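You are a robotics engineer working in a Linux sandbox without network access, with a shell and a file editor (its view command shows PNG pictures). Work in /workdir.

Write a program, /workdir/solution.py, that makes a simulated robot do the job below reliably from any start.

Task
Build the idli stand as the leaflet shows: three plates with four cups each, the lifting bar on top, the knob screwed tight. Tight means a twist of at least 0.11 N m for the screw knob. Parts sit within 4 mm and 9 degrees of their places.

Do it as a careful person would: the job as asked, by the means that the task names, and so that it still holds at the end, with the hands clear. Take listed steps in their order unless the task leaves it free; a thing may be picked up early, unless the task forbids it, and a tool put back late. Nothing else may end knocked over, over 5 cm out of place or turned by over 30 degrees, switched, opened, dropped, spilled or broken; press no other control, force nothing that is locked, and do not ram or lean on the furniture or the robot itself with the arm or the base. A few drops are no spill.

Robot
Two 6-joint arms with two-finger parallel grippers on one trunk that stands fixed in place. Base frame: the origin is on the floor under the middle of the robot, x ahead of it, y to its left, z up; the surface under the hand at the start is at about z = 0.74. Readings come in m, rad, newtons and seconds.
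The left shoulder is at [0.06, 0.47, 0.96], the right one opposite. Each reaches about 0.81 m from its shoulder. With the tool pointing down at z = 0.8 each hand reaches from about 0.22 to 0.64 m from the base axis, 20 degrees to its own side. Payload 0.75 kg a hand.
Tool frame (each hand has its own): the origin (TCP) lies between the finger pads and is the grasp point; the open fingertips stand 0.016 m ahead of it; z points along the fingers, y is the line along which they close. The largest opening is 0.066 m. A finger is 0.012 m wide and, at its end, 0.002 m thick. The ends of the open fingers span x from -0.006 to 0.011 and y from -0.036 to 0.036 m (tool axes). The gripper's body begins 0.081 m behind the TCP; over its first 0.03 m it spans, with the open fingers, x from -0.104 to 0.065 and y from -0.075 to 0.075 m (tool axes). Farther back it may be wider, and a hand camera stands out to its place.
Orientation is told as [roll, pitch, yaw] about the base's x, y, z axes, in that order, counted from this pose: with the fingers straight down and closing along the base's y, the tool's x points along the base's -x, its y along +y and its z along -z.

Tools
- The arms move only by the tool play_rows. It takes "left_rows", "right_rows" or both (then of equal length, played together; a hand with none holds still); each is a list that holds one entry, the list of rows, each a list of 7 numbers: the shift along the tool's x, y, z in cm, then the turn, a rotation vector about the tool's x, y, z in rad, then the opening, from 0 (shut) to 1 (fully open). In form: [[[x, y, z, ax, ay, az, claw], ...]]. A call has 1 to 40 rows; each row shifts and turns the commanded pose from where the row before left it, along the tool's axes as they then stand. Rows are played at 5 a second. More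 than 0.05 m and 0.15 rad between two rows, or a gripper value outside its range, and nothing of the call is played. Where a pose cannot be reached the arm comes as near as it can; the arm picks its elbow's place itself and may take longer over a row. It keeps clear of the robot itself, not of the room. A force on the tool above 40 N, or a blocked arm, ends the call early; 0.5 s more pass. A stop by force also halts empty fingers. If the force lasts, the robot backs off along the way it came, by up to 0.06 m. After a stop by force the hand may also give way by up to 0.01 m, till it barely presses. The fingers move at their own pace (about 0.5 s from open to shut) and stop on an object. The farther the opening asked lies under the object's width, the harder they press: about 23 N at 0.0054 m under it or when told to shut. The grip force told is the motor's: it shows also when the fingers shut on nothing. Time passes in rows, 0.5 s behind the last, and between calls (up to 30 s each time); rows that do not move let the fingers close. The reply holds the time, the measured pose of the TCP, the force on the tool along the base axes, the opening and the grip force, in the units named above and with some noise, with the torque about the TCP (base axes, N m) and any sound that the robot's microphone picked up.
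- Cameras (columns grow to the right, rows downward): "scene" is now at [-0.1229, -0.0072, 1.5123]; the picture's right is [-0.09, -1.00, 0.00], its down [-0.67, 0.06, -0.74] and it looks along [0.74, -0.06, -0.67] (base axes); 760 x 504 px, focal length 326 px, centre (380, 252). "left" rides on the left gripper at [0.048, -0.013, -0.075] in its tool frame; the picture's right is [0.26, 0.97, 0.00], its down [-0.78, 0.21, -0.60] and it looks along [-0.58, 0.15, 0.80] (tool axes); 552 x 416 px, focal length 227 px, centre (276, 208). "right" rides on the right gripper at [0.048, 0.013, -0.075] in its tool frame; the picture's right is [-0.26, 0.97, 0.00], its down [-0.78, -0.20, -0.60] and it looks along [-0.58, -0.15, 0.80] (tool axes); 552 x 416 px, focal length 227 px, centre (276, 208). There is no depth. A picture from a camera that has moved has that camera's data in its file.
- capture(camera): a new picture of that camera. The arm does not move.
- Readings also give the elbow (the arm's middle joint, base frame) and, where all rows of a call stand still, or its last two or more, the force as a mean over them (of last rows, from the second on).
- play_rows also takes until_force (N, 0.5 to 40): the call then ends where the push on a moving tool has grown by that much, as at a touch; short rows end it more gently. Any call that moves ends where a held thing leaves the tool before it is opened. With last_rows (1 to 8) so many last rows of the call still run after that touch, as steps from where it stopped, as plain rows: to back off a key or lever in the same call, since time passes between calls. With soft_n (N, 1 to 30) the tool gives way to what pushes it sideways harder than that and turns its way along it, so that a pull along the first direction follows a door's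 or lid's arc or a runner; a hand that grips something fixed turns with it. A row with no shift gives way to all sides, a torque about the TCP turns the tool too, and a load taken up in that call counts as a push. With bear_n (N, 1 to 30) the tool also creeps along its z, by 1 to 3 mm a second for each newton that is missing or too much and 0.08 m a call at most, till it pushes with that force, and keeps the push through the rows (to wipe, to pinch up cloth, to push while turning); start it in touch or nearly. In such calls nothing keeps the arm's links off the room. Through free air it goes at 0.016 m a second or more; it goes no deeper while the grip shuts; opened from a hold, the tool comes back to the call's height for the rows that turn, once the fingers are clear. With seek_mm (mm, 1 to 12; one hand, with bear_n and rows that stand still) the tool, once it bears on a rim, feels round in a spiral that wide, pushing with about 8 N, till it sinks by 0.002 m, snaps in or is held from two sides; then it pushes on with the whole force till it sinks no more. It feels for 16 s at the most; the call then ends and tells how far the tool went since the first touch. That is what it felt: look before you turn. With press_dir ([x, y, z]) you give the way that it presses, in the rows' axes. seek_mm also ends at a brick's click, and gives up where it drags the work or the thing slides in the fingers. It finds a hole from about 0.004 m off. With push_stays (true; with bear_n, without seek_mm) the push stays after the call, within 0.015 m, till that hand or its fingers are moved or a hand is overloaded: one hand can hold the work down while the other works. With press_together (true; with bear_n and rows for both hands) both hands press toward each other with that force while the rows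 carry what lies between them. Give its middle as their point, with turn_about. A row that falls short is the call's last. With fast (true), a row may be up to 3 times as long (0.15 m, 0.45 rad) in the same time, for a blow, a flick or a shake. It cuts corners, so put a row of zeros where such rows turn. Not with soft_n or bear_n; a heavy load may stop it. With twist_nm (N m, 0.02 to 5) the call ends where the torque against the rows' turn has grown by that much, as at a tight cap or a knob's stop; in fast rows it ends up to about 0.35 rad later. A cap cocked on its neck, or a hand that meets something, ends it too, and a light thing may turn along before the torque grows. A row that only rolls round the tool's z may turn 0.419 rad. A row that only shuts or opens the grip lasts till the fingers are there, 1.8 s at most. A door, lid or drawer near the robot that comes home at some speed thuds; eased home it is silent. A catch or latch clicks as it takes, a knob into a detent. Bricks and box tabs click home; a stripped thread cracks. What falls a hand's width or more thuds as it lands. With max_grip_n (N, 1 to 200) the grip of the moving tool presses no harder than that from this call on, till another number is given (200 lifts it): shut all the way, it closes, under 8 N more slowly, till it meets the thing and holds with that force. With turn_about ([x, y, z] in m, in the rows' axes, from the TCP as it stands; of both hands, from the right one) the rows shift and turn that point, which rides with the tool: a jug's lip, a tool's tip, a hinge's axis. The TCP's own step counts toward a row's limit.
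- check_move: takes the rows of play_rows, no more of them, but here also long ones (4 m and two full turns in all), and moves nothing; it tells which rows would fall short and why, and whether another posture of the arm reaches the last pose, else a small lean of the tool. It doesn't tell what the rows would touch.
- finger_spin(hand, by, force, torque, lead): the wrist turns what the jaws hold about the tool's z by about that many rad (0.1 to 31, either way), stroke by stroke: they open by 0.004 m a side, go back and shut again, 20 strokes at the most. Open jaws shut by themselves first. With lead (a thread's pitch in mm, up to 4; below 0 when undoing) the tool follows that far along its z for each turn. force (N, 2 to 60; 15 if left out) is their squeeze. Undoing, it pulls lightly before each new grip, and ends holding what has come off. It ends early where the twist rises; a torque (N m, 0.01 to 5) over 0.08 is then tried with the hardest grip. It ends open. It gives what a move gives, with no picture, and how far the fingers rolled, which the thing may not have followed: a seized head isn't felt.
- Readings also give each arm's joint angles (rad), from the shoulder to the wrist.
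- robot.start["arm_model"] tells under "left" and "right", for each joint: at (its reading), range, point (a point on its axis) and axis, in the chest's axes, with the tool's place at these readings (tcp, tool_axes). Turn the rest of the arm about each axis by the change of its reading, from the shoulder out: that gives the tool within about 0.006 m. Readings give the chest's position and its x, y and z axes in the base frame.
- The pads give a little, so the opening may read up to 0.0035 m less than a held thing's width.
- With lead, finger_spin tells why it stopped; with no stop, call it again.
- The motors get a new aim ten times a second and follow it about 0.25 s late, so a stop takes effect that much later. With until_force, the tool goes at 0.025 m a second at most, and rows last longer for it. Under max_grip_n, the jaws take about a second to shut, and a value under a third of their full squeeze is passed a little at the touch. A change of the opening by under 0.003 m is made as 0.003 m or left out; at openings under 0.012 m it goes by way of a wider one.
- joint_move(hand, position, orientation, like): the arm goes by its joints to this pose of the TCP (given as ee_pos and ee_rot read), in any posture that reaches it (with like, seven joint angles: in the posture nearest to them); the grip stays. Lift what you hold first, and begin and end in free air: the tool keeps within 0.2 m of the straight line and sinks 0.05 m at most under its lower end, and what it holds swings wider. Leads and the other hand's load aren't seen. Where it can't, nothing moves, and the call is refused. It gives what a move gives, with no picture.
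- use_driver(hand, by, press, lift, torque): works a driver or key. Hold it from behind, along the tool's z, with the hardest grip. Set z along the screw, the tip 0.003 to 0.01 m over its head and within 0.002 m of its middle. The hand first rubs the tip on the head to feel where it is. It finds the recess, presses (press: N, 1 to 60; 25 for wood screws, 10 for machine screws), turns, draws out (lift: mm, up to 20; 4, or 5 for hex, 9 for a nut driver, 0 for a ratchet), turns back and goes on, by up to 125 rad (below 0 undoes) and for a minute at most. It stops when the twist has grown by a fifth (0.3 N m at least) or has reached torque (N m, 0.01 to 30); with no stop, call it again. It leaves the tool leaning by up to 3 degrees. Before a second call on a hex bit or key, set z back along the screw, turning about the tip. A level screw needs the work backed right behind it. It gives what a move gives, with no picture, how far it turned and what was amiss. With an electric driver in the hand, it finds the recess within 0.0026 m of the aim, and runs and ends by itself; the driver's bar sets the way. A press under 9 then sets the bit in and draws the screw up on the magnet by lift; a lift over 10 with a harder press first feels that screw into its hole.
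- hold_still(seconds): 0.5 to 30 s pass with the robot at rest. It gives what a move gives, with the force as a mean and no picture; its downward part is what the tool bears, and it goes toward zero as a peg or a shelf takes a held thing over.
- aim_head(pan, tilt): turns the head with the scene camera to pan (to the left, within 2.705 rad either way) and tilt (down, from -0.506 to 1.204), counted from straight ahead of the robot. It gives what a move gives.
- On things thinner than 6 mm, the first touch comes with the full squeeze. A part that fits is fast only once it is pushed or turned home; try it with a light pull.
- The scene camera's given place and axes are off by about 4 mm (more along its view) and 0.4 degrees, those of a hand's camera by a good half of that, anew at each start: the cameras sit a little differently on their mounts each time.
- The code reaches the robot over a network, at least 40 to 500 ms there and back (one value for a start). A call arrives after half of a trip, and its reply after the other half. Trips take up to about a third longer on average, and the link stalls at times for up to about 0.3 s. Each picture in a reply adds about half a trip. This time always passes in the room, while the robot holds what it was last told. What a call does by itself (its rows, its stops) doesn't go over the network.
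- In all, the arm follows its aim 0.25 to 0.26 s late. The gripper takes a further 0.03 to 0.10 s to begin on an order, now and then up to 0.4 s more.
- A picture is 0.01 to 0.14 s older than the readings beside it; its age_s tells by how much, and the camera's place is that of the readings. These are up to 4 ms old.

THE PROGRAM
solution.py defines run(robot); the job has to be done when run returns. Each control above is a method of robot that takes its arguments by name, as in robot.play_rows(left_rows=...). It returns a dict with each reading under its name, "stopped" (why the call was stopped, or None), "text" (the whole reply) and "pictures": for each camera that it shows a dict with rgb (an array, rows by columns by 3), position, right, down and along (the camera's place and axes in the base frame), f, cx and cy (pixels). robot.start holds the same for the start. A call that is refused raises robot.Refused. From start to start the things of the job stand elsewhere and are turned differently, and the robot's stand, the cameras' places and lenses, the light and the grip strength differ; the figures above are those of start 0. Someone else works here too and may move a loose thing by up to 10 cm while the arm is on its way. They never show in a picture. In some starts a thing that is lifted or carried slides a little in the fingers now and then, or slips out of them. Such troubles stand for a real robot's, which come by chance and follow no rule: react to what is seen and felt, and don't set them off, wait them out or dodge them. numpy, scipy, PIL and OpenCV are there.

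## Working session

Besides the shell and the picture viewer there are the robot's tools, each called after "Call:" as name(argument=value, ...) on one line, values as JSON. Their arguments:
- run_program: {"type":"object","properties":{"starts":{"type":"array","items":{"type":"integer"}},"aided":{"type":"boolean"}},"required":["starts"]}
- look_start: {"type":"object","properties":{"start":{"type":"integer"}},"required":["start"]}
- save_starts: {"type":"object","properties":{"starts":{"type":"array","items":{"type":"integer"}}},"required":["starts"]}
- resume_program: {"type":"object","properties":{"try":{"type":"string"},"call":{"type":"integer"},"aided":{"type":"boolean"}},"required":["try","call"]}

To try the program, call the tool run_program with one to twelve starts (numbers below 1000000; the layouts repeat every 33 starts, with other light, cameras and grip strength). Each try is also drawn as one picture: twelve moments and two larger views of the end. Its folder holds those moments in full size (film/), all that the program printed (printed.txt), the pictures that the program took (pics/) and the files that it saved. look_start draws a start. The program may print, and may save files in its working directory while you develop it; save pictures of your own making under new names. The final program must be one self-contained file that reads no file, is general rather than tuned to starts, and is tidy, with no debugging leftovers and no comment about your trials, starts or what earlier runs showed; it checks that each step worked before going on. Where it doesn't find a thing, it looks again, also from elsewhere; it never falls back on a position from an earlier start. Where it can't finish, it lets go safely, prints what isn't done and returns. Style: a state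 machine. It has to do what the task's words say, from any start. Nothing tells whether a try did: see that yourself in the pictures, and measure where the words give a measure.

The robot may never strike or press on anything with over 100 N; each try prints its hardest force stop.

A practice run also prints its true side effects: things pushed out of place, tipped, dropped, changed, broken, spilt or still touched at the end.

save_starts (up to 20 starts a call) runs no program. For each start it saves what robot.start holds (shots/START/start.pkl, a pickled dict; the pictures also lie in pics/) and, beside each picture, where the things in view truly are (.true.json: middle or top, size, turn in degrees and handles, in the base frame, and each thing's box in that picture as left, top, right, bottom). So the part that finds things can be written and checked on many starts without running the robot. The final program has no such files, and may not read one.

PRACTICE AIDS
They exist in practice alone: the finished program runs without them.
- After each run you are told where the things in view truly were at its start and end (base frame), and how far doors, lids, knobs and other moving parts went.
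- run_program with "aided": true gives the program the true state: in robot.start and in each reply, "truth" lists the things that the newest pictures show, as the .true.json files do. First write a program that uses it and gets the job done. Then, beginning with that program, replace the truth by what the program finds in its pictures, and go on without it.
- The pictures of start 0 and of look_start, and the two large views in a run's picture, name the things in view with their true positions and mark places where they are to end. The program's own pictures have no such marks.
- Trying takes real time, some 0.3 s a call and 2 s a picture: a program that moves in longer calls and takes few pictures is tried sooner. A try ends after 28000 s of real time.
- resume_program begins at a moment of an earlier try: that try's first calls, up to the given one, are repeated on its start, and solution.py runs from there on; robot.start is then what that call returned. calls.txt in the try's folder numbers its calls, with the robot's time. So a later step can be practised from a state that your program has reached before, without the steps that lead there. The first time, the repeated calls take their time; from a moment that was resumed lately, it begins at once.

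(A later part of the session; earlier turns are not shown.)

Call:
run_program(starts=[200,203,206,209,212,215,218,221,224,227,230,244])

```text
start 200: the program ran to its end; ended at 1160 s after 470 calls; force stops 0; side effects: none; picture: runs/038_start200/film.png
truly, at the start (base frame, m): idli stand middle [0.453, -0.045, 0.841], turned -84.0 degrees; idli plate middle [0.523, 0.326, 0.774], turned -90.0 degrees; idli cup middle [0.328, -0.196, 0.765], turned 83.0 degrees; idli cup middle [0.291, -0.316, 0.765], turned -22.0 degrees; idli cup middle [0.36, -0.459, 0.756], turned -38.0 degrees; idli cup middle [0.506, -0.451, 0.756], turned 75.0 degrees; idli plate middle [0.523, 0.154, 0.774], turned -79.0 degrees; idli cup middle [0.397, -0.28, 0.765], turned -90.0 degrees; idli cup middle [0.284, -0.422, 0.76], turned 1.0 degrees; idli cup middle [0.435, -0.209, 0.765], turned 47.0 degrees; idli cup middle [0.399, -0.385, 0.765], turned -1.0 degrees; idli plate middle [0.351, 0.326, 0.774], turned -68.0 degrees; idli cup middle [0.495, -0.362, 0.765], turned 99.0 degrees; idli cup middle [0.579, -0.078, 0.756], turned -119.0 degrees; idli cup middle [0.642, -0.281, 0.756], turned 25.0 degrees; idli cup middle [0.648, -0.459, 0.756], turned -13.0 degrees
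truly, at the end (base frame, m): idli stand middle [0.358, -0.048, 0.841], turned -123.0 degrees; idli plate middle [0.358, -0.048, 0.891], turned -125.0 degrees; idli cup middle [0.406, -0.04, 0.868], turned 45.0 degrees; idli cup middle [0.311, -0.056, 0.868], turned 146.0 degrees; idli plate middle [0.358, -0.048, 0.791], turned -122.0 degrees; idli cup middle [0.312, -0.061, 0.768], turned -63.0 degrees; idli cup middle [0.349, 0.0, 0.868], turned 85.0 degrees; idli cup middle [0.346, -0.003, 0.818], turned 59.0 degrees; idli plate middle [0.358, -0.048, 0.841], turned -120.0 degrees; idli cup middle [0.369, -0.093, 0.818], turned 130.0 degrees; idli cup middle [0.368, -0.094, 0.768], turned -75.0 degrees; idli cup middle [0.312, -0.061, 0.818], turned 41.0 degrees; idli cup middle [0.365, -0.095, 0.868], turned 41.0 degrees; lifting bar middle [0.358, -0.048, 0.922], turned -36.0 degrees; screw knob middle [0.358, -0.048, 0.941], turned -116.0 degrees; blue chopping board middle [0.437, -0.28, 0.744], turned -90.0 degrees
The stand is built and the knob is tight.

start 203: the program ran to its end; ended at 1021 s after 428 calls; force stops 0; side effects: none; picture: runs/038_start203/film.png
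truly, at the start (base frame, m): idli stand middle [0.475, -0.048, 0.841], turned -159.0 degrees; idli plate middle [0.608, 0.359, 0.774], turned -93.0 degrees; idli cup middle [0.337, -0.191, 0.765], turned 12.0 degrees; idli cup middle [0.3, -0.298, 0.761], turned 112.0 degrees; idli cup middle [0.446, -0.455, 0.756], turned 4.0 degrees; idli cup middle [0.447, -0.198, 0.765], turned -90.0 degrees; idli plate middle [0.573, 0.154, 0.774], turned -79.0 degrees; idli cup middle [0.349, -0.389, 0.765], turned 5.0 degrees; idli cup middle [0.447, -0.362, 0.765], turned -90.0 degrees; idli cup middle [0.527, -0.198, 0.765], turned -90.0 degrees; idli cup middle [0.54, -0.306, 0.765], turned -2.0 degrees; idli plate middle [0.401, 0.326, 0.774], turned -68.0 degrees; idli cup middle [0.53, -0.388, 0.765], turned 96.0 degrees; idli cup middle [0.663, -0.103, 0.756], turned 29.0 degrees; idli cup middle [0.643, -0.271, 0.765], turned 1.0 degrees; idli cup middle [0.621, -0.402, 0.765], turned -120.0 degrees
truly, at the end (base frame, m): idli stand middle [0.39, -0.058, 0.841], turned -129.0 degrees; idli plate middle [0.39, -0.058, 0.891], turned -130.0 degrees; idli cup middle [0.385, -0.008, 0.818], turned 15.0 degrees; idli cup middle [0.343, -0.062, 0.868], turned 68.0 degrees; idli plate middle [0.39, -0.058, 0.791], turned -131.0 degrees; idli cup middle [0.386, -0.01, 0.868], turned 60.0 degrees; idli cup middle [0.342, -0.062, 0.818], turned -40.0 degrees; idli cup middle [0.393, -0.105, 0.768], turned -73.0 degrees; idli plate middle [0.39, -0.058, 0.841], turned -129.0 degrees; idli cup middle [0.439, -0.054, 0.868], turned 160.0 degrees; idli cup middle [0.341, -0.061, 0.768], turned -23.0 degrees; idli cup middle [0.394, -0.104, 0.818], turned 50.0 degrees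; idli cup middle [0.394, -0.105, 0.868], turned -86.0 degrees; lifting bar middle [0.39, -0.058, 0.922], turned -41.0 degrees; screw knob middle [0.39, -0.058, 0.941], turned -90.0 degrees; blue chopping board middle [0.487, -0.28, 0.744], turned -90.0 degrees
The stand is built and the knob is tight.

start 206: the program ran to its end; ended at 1082 s after 424 calls; force stops 0; side effects: none; picture: runs/038_start206/film.png
truly, at the start (base frame, m): idli stand middle [0.432, 0.006, 0.841], turned -92.0 degrees; idli plate middle [0.529, 0.362, 0.774], turned -95.0 degrees; idli cup middle [0.462, -0.305, 0.765], turned -5.0 degrees; idli cup middle [0.317, -0.23, 0.765], turned -90.0 degrees; idli cup middle [0.294, -0.321, 0.765], turned 33.0 degrees; idli cup middle [0.397, -0.148, 0.765], turned -90.0 degrees; idli plate middle [0.515, 0.19, 0.774], turned -84.0 degrees; idli cup middle [0.397, -0.23, 0.765], turned -90.0 degrees; idli cup middle [0.397, -0.312, 0.765], turned -90.0 degrees; idli cup middle [0.477, -0.148, 0.765], turned -90.0 degrees; idli cup middle [0.477, -0.23, 0.765], turned -90.0 degrees; idli plate middle [0.358, 0.376, 0.774], turned -73.0 degrees; idli cup middle [0.345, -0.407, 0.756], turned 149.0 degrees; idli cup middle [0.565, -0.055, 0.756], turned -145.0 degrees; idli cup middle [0.57, -0.25, 0.765], turned 139.0 degrees; idli cup middle [0.571, -0.391, 0.756], turned -6.0 degrees
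truly, at the end (base frame, m): idli stand middle [0.323, -0.005, 0.841], turned -120.0 degrees; idli plate middle [0.323, -0.005, 0.891], turned -115.0 degrees; idli cup middle [0.367, 0.011, 0.868], turned 63.0 degrees; idli cup middle [0.339, -0.048, 0.768], turned -81.0 degrees; idli cup middle [0.278, -0.018, 0.818], turned 86.0 degrees; idli plate middle [0.323, -0.005, 0.791], turned -115.0 degrees; idli cup middle [0.279, -0.021, 0.768], turned -74.0 degrees; idli cup middle [0.306, 0.041, 0.768], turned -59.0 degrees; idli cup middle [0.312, 0.042, 0.818], turned -41.0 degrees; idli plate middle [0.323, -0.005, 0.841], turned -120.0 degrees; idli cup middle [0.34, -0.049, 0.868], turned 166.0 degrees; idli cup middle [0.306, 0.041, 0.868], turned 161.0 degrees; idli cup middle [0.278, -0.021, 0.868], turned 49.0 degrees; lifting bar middle [0.323, -0.005, 0.922], turned -119.0 degrees; screw knob middle [0.323, -0.005, 0.941], turned 58.0 degrees; green chopping board middle [0.437, 0.283, 0.744], turned -95.0 degrees
fetch: the right arm was stopped on its way
The stand is built and the knob is tight.

start 209: the program ran to its end; ended at 1202 s after 460 calls; force stops 0; side effects: none; picture: runs/038_start209/film.png
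truly, at the start (base frame, m): idli stand middle [0.412, 0.013, 0.841], turned -103.0 degrees; idli plate middle [0.523, 0.376, 0.774], turned -90.0 degrees; idli cup middle [0.317, -0.148, 0.765], turned -90.0 degrees; idli cup middle [0.366, -0.387, 0.756], turned 58.0 degrees; idli cup middle [0.278, -0.33, 0.765], turned 16.0 degrees; idli cup middle [0.397, -0.148, 0.765], turned -90.0 degrees; idli plate middle [0.523, 0.204, 0.774], turned -79.0 degrees; idli cup middle [0.404, -0.267, 0.765], turned -119.0 degrees; idli cup middle [0.446, -0.408, 0.756], turned -148.0 degrees; idli cup middle [0.477, -0.148, 0.765], turned -90.0 degrees; idli cup middle [0.477, -0.23, 0.765], turned -90.0 degrees; idli plate middle [0.325, 0.358, 0.774], turned 100.0 degrees; idli cup middle [0.293, -0.233, 0.765], turned -150.0 degrees; idli cup middle [0.587, -0.129, 0.765], turned 171.0 degrees; idli cup middle [0.624, -0.216, 0.761], turned -49.0 degrees; idli cup middle [0.588, -0.382, 0.761], turned -160.0 degrees
truly, at the end (base frame, m): idli stand middle [0.336, -0.015, 0.841], turned -121.0 degrees; idli plate middle [0.337, -0.015, 0.891], turned -116.0 degrees; idli cup middle [0.382, 0.0, 0.868], turned 140.0 degrees; idli cup middle [0.292, -0.028, 0.818], turned 69.0 degrees; idli plate middle [0.337, -0.015, 0.791], turned -118.0 degrees; idli cup middle [0.321, 0.03, 0.868], turned -66.0 degrees; idli cup middle [0.35, -0.059, 0.768], turned -107.0 degrees; idli plate middle [0.337, -0.015, 0.841], turned 60.0 degrees; idli cup middle [0.293, -0.028, 0.768], turned -129.0 degrees; idli cup middle [0.293, -0.03, 0.868], turned 33.0 degrees; idli cup middle [0.352, -0.059, 0.868], turned 13.0 degrees; lifting bar middle [0.337, -0.015, 0.922], turned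 -123.0 degrees; screw knob middle [0.336, -0.015, 0.941], turned 19.0 degrees; green chopping board middle [0.437, 0.29, 0.744], turned -90.0 degrees; blue chopping board middle [0.437, -0.23, 0.744], turned -90.0 degrees
fetch: the fingers have closed to 0 mm on the cup
The stand is built and the knob is tight.

start 212: the program ran to its end; ended at 1168 s after 466 calls; force stops 0; side effects: none; picture: runs/038_start212/film.png
truly, at the start (base frame, m): idli stand middle [0.493, -0.038, 0.841], turned 179.0 degrees; idli plate middle [0.534, 0.32, 0.774], turned -94.0 degrees; idli cup middle [0.309, -0.453, 0.756], turned -57.0 degrees; idli cup middle [0.472, -0.435, 0.756], turned -96.0 degrees; idli cup middle [0.317, -0.362, 0.765], turned -90.0 degrees; idli cup middle [0.397, -0.198, 0.765], turned -90.0 degrees; idli plate middle [0.522, 0.149, 0.774], turned -83.0 degrees; idli cup middle [0.479, -0.267, 0.765], turned -158.0 degrees; idli cup middle [0.395, -0.45, 0.756], turned -26.0 degrees; idli cup middle [0.319, -0.197, 0.765], turned 30.0 degrees; idli cup middle [0.319, -0.289, 0.765], turned 23.0 degrees; idli plate middle [0.364, 0.383, 0.774], turned 89.0 degrees; idli cup middle [0.477, -0.362, 0.765], turned -90.0 degrees; idli cup middle [0.624, -0.11, 0.756], turned 119.0 degrees; idli cup middle [0.613, -0.271, 0.76], turned 161.0 degrees; idli cup middle [0.549, -0.456, 0.756], turned -43.0 degrees
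truly, at the end (base frame, m): idli stand middle [0.359, -0.046, 0.841], turned 145.0 degrees; idli plate middle [0.359, -0.046, 0.841], turned -123.0 degrees; idli cup middle [0.368, -0.091, 0.868], turned -59.0 degrees; idli cup middle [0.408, -0.036, 0.868], turned -30.0 degrees; idli cup middle [0.349, -0.001, 0.818], turned -37.0 degrees; idli cup middle [0.349, 0.001, 0.768], turned -66.0 degrees; idli plate middle [0.359, -0.046, 0.791], turned -123.0 degrees; idli cup middle [0.312, -0.056, 0.768], turned -130.0 degrees; idli cup middle [0.351, 0.002, 0.868], turned 59.0 degrees; idli cup middle [0.368, -0.091, 0.768], turned 40.0 degrees; idli plate middle [0.359, -0.046, 0.891], turned 57.0 degrees; idli cup middle [0.313, -0.056, 0.818], turned -49.0 degrees; idli cup middle [0.368, -0.091, 0.818], turned -136.0 degrees; idli cup middle [0.314, -0.055, 0.868], turned 14.0 degrees; lifting bar middle [0.359, -0.046, 0.922], turned -123.0 degrees; screw knob middle [0.359, -0.046, 0.941], turned 39.0 degrees
carry: the right arm was stopped on its way
The stand is built and the knob is tight.

start 215: the program ran to its end; ended at 1567 s after 644 calls; force stops 0; side effects: none; picture: runs/038_start215/film.png
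truly, at the start (base frame, m): idli stand middle [0.432, 0.011, 0.841], turned -105.0 degrees; idli plate middle [0.599, 0.392, 0.774], turned 6.0 degrees; idli cup middle [0.317, -0.148, 0.765], turned -90.0 degrees; idli cup middle [0.37, -0.226, 0.765], turned -90.0 degrees; idli cup middle [0.317, -0.312, 0.765], turned -90.0 degrees; idli cup middle [0.397, -0.148, 0.765], turned -90.0 degrees; idli plate middle [0.527, 0.201, 0.774], turned -80.0 degrees; idli cup middle [0.409, -0.401, 0.756], turned -87.0 degrees; idli cup middle [0.301, -0.401, 0.756], turned -171.0 degrees; idli cup middle [0.285, -0.22, 0.765], turned -72.0 degrees; idli cup middle [0.477, -0.23, 0.765], turned -90.0 degrees; idli plate middle [0.359, 0.377, 0.774], turned -69.0 degrees; idli cup middle [0.417, -0.316, 0.765], turned -99.0 degrees; idli cup middle [0.615, -0.13, 0.761], turned -70.0 degrees; idli cup middle [0.621, -0.216, 0.756], turned 137.0 degrees; idli cup middle [0.597, -0.374, 0.76], turned 133.0 degrees
truly, at the end (base frame, m): idli stand middle [0.332, -0.01, 0.841], turned -122.0 degrees; idli plate middle [0.332, -0.01, 0.891], turned -33.0 degrees; idli cup middle [0.286, -0.022, 0.768], turned -125.0 degrees; idli plate middle [0.332, -0.01, 0.791], turned -120.0 degrees; idli cup middle [0.377, -0.001, 0.868], turned -8.0 degrees; idli cup middle [0.321, 0.039, 0.868], turned -171.0 degrees; idli cup middle [0.344, -0.055, 0.768], turned -78.0 degrees; idli plate middle [0.332, -0.01, 0.841], turned -124.0 degrees; idli cup middle [0.287, -0.019, 0.818], turned -56.0 degrees; idli cup middle [0.341, -0.056, 0.868], turned 54.0 degrees; idli cup middle [0.286, -0.02, 0.868], turned -155.0 degrees; lifting bar middle [0.331, -0.01, 0.922], turned -122.0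 degrees; screw knob middle [0.332, -0.01, 0.941], turned 99.0 degrees; green chopping board middle [0.443, 0.289, 0.744], turned -91.0 degrees; blue chopping board middle [0.437, -0.23, 0.744], turned -90.0 degrees
fetch: the right arm was stopped on its way
fetch: the right arm was stopped on its way
The stand is built and the knob is tight.

start 218: the program ran to its end; ended at 1041 s after 446 calls; force stops 0; side effects: none; picture: runs/038_start218/film.png
truly, at the start (base frame, m): idli stand middle [0.455, 0.006, 0.841], turned -87.0 degrees; idli plate middle [0.587, 0.398, 0.774], turned 101.0 degrees; idli cup middle [0.333, -0.152, 0.765], turned -177.0 degrees; idli cup middle [0.317, -0.23, 0.765], turned -90.0 degrees; idli cup middle [0.317, -0.312, 0.765], turned -90.0 degrees; idli cup middle [0.397, -0.148, 0.765], turned -90.0 degrees; idli plate middle [0.54, 0.194, 0.774], turned -82.0 degrees; idli cup middle [0.397, -0.23, 0.765], turned -90.0 degrees; idli cup middle [0.298, -0.408, 0.756], turned 115.0 degrees; idli cup middle [0.411, -0.408, 0.756], turned -39.0 degrees; idli cup middle [0.461, -0.225, 0.765], turned 92.0 degrees; idli plate middle [0.391, 0.42, 0.774], turned -178.0 degrees; idli cup middle [0.439, -0.301, 0.765], turned 39.0 degrees; idli cup middle [0.613, -0.156, 0.76], turned -123.0 degrees; idli cup middle [0.557, -0.23, 0.765], turned -90.0 degrees; idli cup middle [0.614, -0.356, 0.76], turned -32.0 degrees
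truly, at the end (base frame, m): idli stand middle [0.344, -0.01, 0.841], turned -126.0 degrees; idli plate middle [0.344, -0.01, 0.891], turned 56.0 degrees; idli cup middle [0.352, -0.057, 0.768], turned -94.0 degrees; idli plate middle [0.344, -0.01, 0.791], turned -124.0 degrees; idli cup middle [0.298, -0.019, 0.768], turned -79.0 degrees; idli cup middle [0.333, 0.037, 0.868], turned 103.0 degrees; idli cup middle [0.352, -0.056, 0.868], turned -27.0 degrees; idli plate middle [0.344, -0.01, 0.841], turned 146.0 degrees; idli cup middle [0.392, -0.001, 0.868], turned 94.0 degrees; idli cup middle [0.298, -0.021, 0.818], turned -63.0 degrees; idli cup middle [0.297, -0.02, 0.868], turned 9.0 degrees; lifting bar middle [0.343, -0.009, 0.922], turned -127.0 degrees; screw knob middle [0.344, -0.01, 0.941], turned 100.0 degrees; green chopping board middle [0.458, 0.284, 0.744], turned -93.0 degrees; blue chopping board middle [0.437, -0.23, 0.744], turned -90.0 degrees
The stand is built and the knob is tight.

start 221: the program ran to its end; ended at 1375 s after 489 calls; force stops 0; side effects: none; picture: runs/038_start221/film.png
truly, at the start (base frame, m): idli stand middle [0.485, -0.052, 0.841], turned 6.0 degrees; idli plate middle [0.623, 0.326, 0.774], turned -90.0 degrees; idli cup middle [0.411, -0.19, 0.765], turned -92.0 degrees; idli cup middle [0.409, -0.272, 0.765], turned -92.0 degrees; idli cup middle [0.407, -0.354, 0.765], turned -92.0 degrees; idli cup middle [0.489, -0.267, 0.765], turned -166.0 degrees; idli plate middle [0.623, 0.154, 0.774], turned -79.0 degrees; idli cup middle [0.392, -0.455, 0.756], turned 41.0 degrees; idli cup middle [0.533, -0.444, 0.756], turned 65.0 degrees; idli cup middle [0.571, -0.195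, 0.765], turned -92.0 degrees; idli cup middle [0.569, -0.277, 0.765], turned -92.0 degrees; idli plate middle [0.451, 0.326, 0.774], turned -68.0 degrees; idli cup middle [0.513, -0.357, 0.765], turned 86.0 degrees; idli cup middle [0.67, -0.172, 0.765], turned -30.0 degrees; idli cup middle [0.681, -0.261, 0.765], turned 116.0 degrees; idli cup middle [0.674, -0.362, 0.765], turned 52.0 degrees
truly, at the end (base frame, m): idli stand middle [0.393, -0.054, 0.841], turned -43.0 degrees; idli plate middle [0.393, -0.055, 0.891], turned -136.0 degrees; idli cup middle [0.394, -0.101, 0.768], turned -144.0 degrees; idli plate middle [0.393, -0.054, 0.791], turned -135.0 degrees; idli cup middle [0.442, -0.054, 0.868], turned 115.0 degrees; idli cup middle [0.349, -0.056, 0.885], turned 157.0 degrees; idli cup middle [0.346, -0.054, 0.768], turned -67.0 degrees; idli plate middle [0.393, -0.055, 0.841], turned -132.0 degrees; idli cup middle [0.395, -0.101, 0.818], turned 111.0 degrees; idli cup middle [0.347, -0.057, 0.818], turned -27.0 degrees; idli cup middle [0.393, -0.006, 0.868], turned 147.0 degrees; idli cup middle [0.394, -0.102, 0.868], turned 96.0 degrees; lifting bar middle [0.393, -0.054, 0.922], turned -45.0 degrees; screw knob middle [0.393, -0.054, 0.941], turned 170.0 degrees
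fetch: the left arm was stopped on its way
carry: the right arm was stopped on its way
fetch: the cup is not where it was
fetch: the cup is not where it was
The stand is built and the knob is tight.

start 224: the program ran to its end; ended at 1269 s after 467 calls; force stops 0; side effects: none; picture: runs/038_start224/film.png
truly, at the start (base frame, m): idli stand middle [0.52, 0.017, 0.841], turned -84.0 degrees; idli plate middle [0.649, 0.375, 0.774], turned -90.0 degrees; idli cup middle [0.472, -0.242, 0.765], turned -56.0 degrees; idli cup middle [0.353, -0.217, 0.761], turned 102.0 degrees; idli cup middle [0.352, -0.342, 0.761], turned 159.0 degrees; idli cup middle [0.497, -0.148, 0.765], turned -90.0 degrees; idli plate middle [0.648, 0.203, 0.774], turned -79.0 degrees; idli cup middle [0.563, -0.241, 0.765], turned 81.0 degrees; idli cup middle [0.492, -0.399, 0.756], turned -7.0 degrees; idli cup middle [0.571, -0.165, 0.765], turned 112.0 degrees; idli cup middle [0.484, -0.328, 0.765], turned 110.0 degrees; idli plate middle [0.449, 0.426, 0.774], turned -22.0 degrees; idli cup middle [0.57, -0.343, 0.765], turned 100.0 degrees; idli cup middle [0.648, -0.109, 0.765], turned -66.0 degrees; idli cup middle [0.736, -0.23, 0.756], turned -49.0 degrees; idli cup middle [0.676, -0.408, 0.756], turned 81.0 degrees
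truly, at the end (base frame, m): idli stand middle [0.391, -0.036, 0.841], turned -128.0 degrees; idli plate middle [0.392, -0.036, 0.891], turned -125.0 degrees; idli cup middle [0.344, -0.042, 0.768], turned -27.0 degrees; idli cup middle [0.4, -0.081, 0.818], turned 75.0 degrees; idli plate middle [0.392, -0.036, 0.791], turned -126.0 degrees; idli cup middle [0.384, 0.012, 0.818], turned 120.0 degrees; idli cup middle [0.384, 0.01, 0.868], turned 65.0 degrees; idli cup middle [0.399, -0.081, 0.768], turned 143.0 degrees; idli cup middle [0.345, -0.044, 0.818], turned 154.0 degrees; idli plate middle [0.392, -0.036, 0.841], turned -35.0 degrees; idli cup middle [0.439, -0.028, 0.868], turned 144.0 degrees; idli cup middle [0.401, -0.082, 0.868], turned 5.0 degrees; idli cup middle [0.346, -0.044, 0.868], turned 122.0 degrees; lifting bar middle [0.392, -0.035, 0.922], turned -129.0 degrees; screw knob middle [0.391, -0.036, 0.941], turned 177.0 degrees
The stand is built and the knob is tight.

start 227: the program ran to its end; ended at 1110 s after 455 calls; force stops 0; side effects: none; picture: runs/038_start227/film.png
truly, at the start (base frame, m): idli stand middle [0.43, -0.016, 0.841], turned 178.0 degrees; idli plate middle [0.583, 0.453, 0.774], turned -7.0 degrees; idli cup middle [0.424, -0.408, 0.756], turned -135.0 degrees; idli cup middle [0.512, -0.405, 0.756], turned -148.0 degrees; idli cup middle [0.333, -0.402, 0.756], turned 16.0 degrees; idli cup middle [0.447, -0.148, 0.765], turned -90.0 degrees; idli plate middle [0.573, 0.204, 0.774], turned -79.0 degrees; idli cup middle [0.477, -0.221, 0.765], turned 170.0 degrees; idli cup middle [0.447, -0.312, 0.765], turned -90.0 degrees; idli cup middle [0.557, -0.172, 0.765], turned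 -27.0 degrees; idli cup middle [0.349, -0.209, 0.765], turned -11.0 degrees; idli plate middle [0.365, 0.433, 0.774], turned -91.0 degrees; idli cup middle [0.527, -0.312, 0.765], turned -90.0 degrees; idli cup middle [0.599, -0.059, 0.756], turned -105.0 degrees; idli cup middle [0.698, -0.22, 0.756], turned 165.0 degrees; idli cup middle [0.673, -0.334, 0.756], turned -41.0 degrees
truly, at the end (base frame, m): idli stand middle [0.359, -0.012, 0.841], turned 140.0 degrees; idli plate middle [0.359, -0.011, 0.891], turned -40.0 degrees; idli cup middle [0.355, 0.037, 0.868], turned -132.0 degrees; idli cup middle [0.361, -0.059, 0.868], turned -141.0 degrees; idli cup middle [0.313, -0.016, 0.818], turned 68.0 degrees; idli plate middle [0.359, -0.012, 0.791], turned -128.0 degrees; idli cup middle [0.312, -0.019, 0.768], turned -173.0 degrees; idli plate middle [0.36, -0.012, 0.841], turned -130.0 degrees; idli cup middle [0.364, -0.058, 0.768], turned -69.0 degrees; idli cup middle [0.407, -0.006, 0.868], turned 171.0 degrees; idli cup middle [0.312, -0.015, 0.868], turned 9.0 degrees; lifting bar middle [0.359, -0.012, 0.922], turned 140.0 degrees; screw knob middle [0.359, -0.012, 0.941], turned 134.0 degrees; green chopping board middle [0.487, 0.29, 0.744], turned -90.0 degrees
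The stand is built and the knob is tight.

start 230: the program ran to its end; ended at 1050 s after 448 calls; force stops 0; side effects: none; picture: runs/038_start230/film.png
truly, at the start (base frame, m): idli stand middle [0.541, -0.059, 0.841], turned -90.0 degrees; idli plate middle [0.678, 0.376, 0.774], turned 180.0 degrees; idli cup middle [0.417, -0.198, 0.765], turned -90.0 degrees; idli cup middle [0.368, -0.446, 0.756], turned -143.0 degrees; idli cup middle [0.478, -0.292, 0.765], turned 8.0 degrees; idli cup middle [0.497, -0.198, 0.765], turned -90.0 degrees; idli plate middle [0.623, 0.154, 0.774], turned -79.0 degrees; idli cup middle [0.571, -0.287, 0.765], turned 164.0 degrees; idli cup middle [0.464, -0.429, 0.761], turned 172.0 degrees; idli cup middle [0.396, -0.318, 0.765], turned -119.0 degrees; idli cup middle [0.538, -0.449, 0.756], turned -179.0 degrees; idli plate middle [0.43, 0.38, 0.774], turned -158.0 degrees; idli cup middle [0.577, -0.362, 0.765], turned -90.0 degrees; idli cup middle [0.731, -0.177, 0.756], turned -173.0 degrees; idli cup middle [0.742, -0.3, 0.756], turned 169.0 degrees; idli cup middle [0.7, -0.444, 0.756], turned 121.0 degrees
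truly, at the end (base frame, m): idli stand middle [0.413, -0.062, 0.841], turned -45.0 degrees; idli plate middle [0.414, -0.062, 0.891], turned 136.0 degrees; idli cup middle [0.417, -0.109, 0.818], turned -140.0 degrees; idli cup middle [0.367, -0.065, 0.768], turned 39.0 degrees; idli plate middle [0.414, -0.062, 0.791], turned -132.0 degrees; idli cup middle [0.409, -0.014, 0.818], turned -152.0 degrees; idli cup middle [0.367, -0.066, 0.818], turned -112.0 degrees; idli cup middle [0.415, -0.111, 0.768], turned -102.0 degrees; idli cup middle [0.365, -0.064, 0.868], turned -122.0 degrees; idli plate middle [0.414, -0.062, 0.841], turned 140.0 degrees; idli cup middle [0.464, -0.061, 0.868], turned 173.0 degrees; idli cup middle [0.411, -0.013, 0.868], turned -145.0 degrees; idli cup middle [0.414, -0.109, 0.868], turned 167.0 degrees; lifting bar middle [0.414, -0.062, 0.922], turned -46.0 degrees; screw knob middle [0.413, -0.062, 0.941], turned -129.0 degrees
The stand is built and the knob is tight.

start 244: the program ran to its end; ended at 1108 s after 456 calls; force stops 0; side effects: none; picture: runs/038_start244/film.png
truly, at the start (base frame, m): idli stand middle [0.464, -0.054, 0.841], turned -95.0 degrees; idli plate middle [0.627, 0.39, 0.774], turned 19.0 degrees; idli cup middle [0.346, -0.278, 0.765], turned 81.0 degrees; idli cup middle [0.556, -0.282, 0.765], turned 102.0 degrees; idli cup middle [0.344, -0.38, 0.765], turned -126.0 degrees; idli cup middle [0.447, -0.198, 0.765], turned -90.0 degrees; idli plate middle [0.573, 0.154, 0.774], turned -79.0 degrees; idli cup middle [0.54, -0.45, 0.756], turned -87.0 degrees; idli cup middle [0.447, -0.376, 0.765], turned -87.0 degrees; idli cup middle [0.527, -0.198, 0.765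], turned -90.0 degrees; idli cup middle [0.481, -0.268, 0.765], turned 178.0 degrees; idli plate middle [0.369, 0.366, 0.774], turned -82.0 degrees; idli cup middle [0.426, -0.457, 0.756], turned 165.0 degrees; idli cup middle [0.662, -0.172, 0.761], turned 164.0 degrees; idli cup middle [0.709, -0.26, 0.756], turned -39.0 degrees; idli cup middle [0.67, -0.388, 0.761], turned 75.0 degrees
truly, at the end (base frame, m): idli stand middle [0.387, -0.047, 0.841], turned -127.0 degrees; idli plate middle [0.386, -0.047, 0.891], turned -37.0 degrees; idli cup middle [0.393, -0.093, 0.768], turned 95.0 degrees; idli cup middle [0.341, -0.054, 0.818], turned -71.0 degrees; idli plate middle [0.387, -0.047, 0.791], turned -127.0 degrees; idli cup middle [0.394, -0.094, 0.868], turned -50.0 degrees; idli cup middle [0.393, -0.094, 0.818], turned -60.0 degrees; idli cup middle [0.379, 0.002, 0.768], turned -60.0 degrees; idli cup middle [0.34, -0.054, 0.768], turned -143.0 degrees; idli plate middle [0.387, -0.047, 0.841], turned -127.0 degrees; idli cup middle [0.379, 0.0, 0.868], turned -125.0 degrees; idli cup middle [0.38, 0.001, 0.818], turned 125.0 degrees; idli cup middle [0.433, -0.04, 0.868], turned -15.0 degrees; idli cup middle [0.34, -0.054, 0.868], turned 63.0 degrees; lifting bar middle [0.387, -0.047, 0.922], turned -32.0 degrees; screw knob middle [0.387, -0.047, 0.941], turned 8.0 degrees
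The stand is built and the knob is tight.
```

```bash
cd /workdir && cmp solution.py tmp/v/standalone_038.py && ls runs/038_start221 runs/038_start221/film && ls runs/038_start221/pics | wc -l && tail -5 runs/038_start221/printed.txt && tail -5 runs/038_start221/calls.txt | cut -c1-200; wc -l src/*.py
```

```text
runs/038_start221:
calls.txt
film
film.png
pics
printed.txt
solution.py

runs/038_start221/film:
00_0s.png
01_50s.png
02_79s.png
03_155s.png
04_212s.png
05_348s.png
06_466s.png
07_691s.png
08_789s.png
09_981s.png
10_1151s.png
11_1375s.png
250
fetch: the left arm was stopped on its way
carry: the right arm was stopped on its way
fetch: the cup is not where it was
fetch: the cup is not where it was
The stand is built and the knob is tight.
485 1363.9 s play_rows
486 1365.1 s joint_move
487 1368.7 s play_rows
488 1369.2 s capture
489 1374.3 s play_rows
   192 src/a_base.py
   163 src/b_shapes.py
   216 src/c_vision.py
   178 src/d_estimate.py
   231 src/e_room.py
   362 src/f_arm.py
   255 src/g_plan.py
   588 src/h_job.py
  2185 total
```

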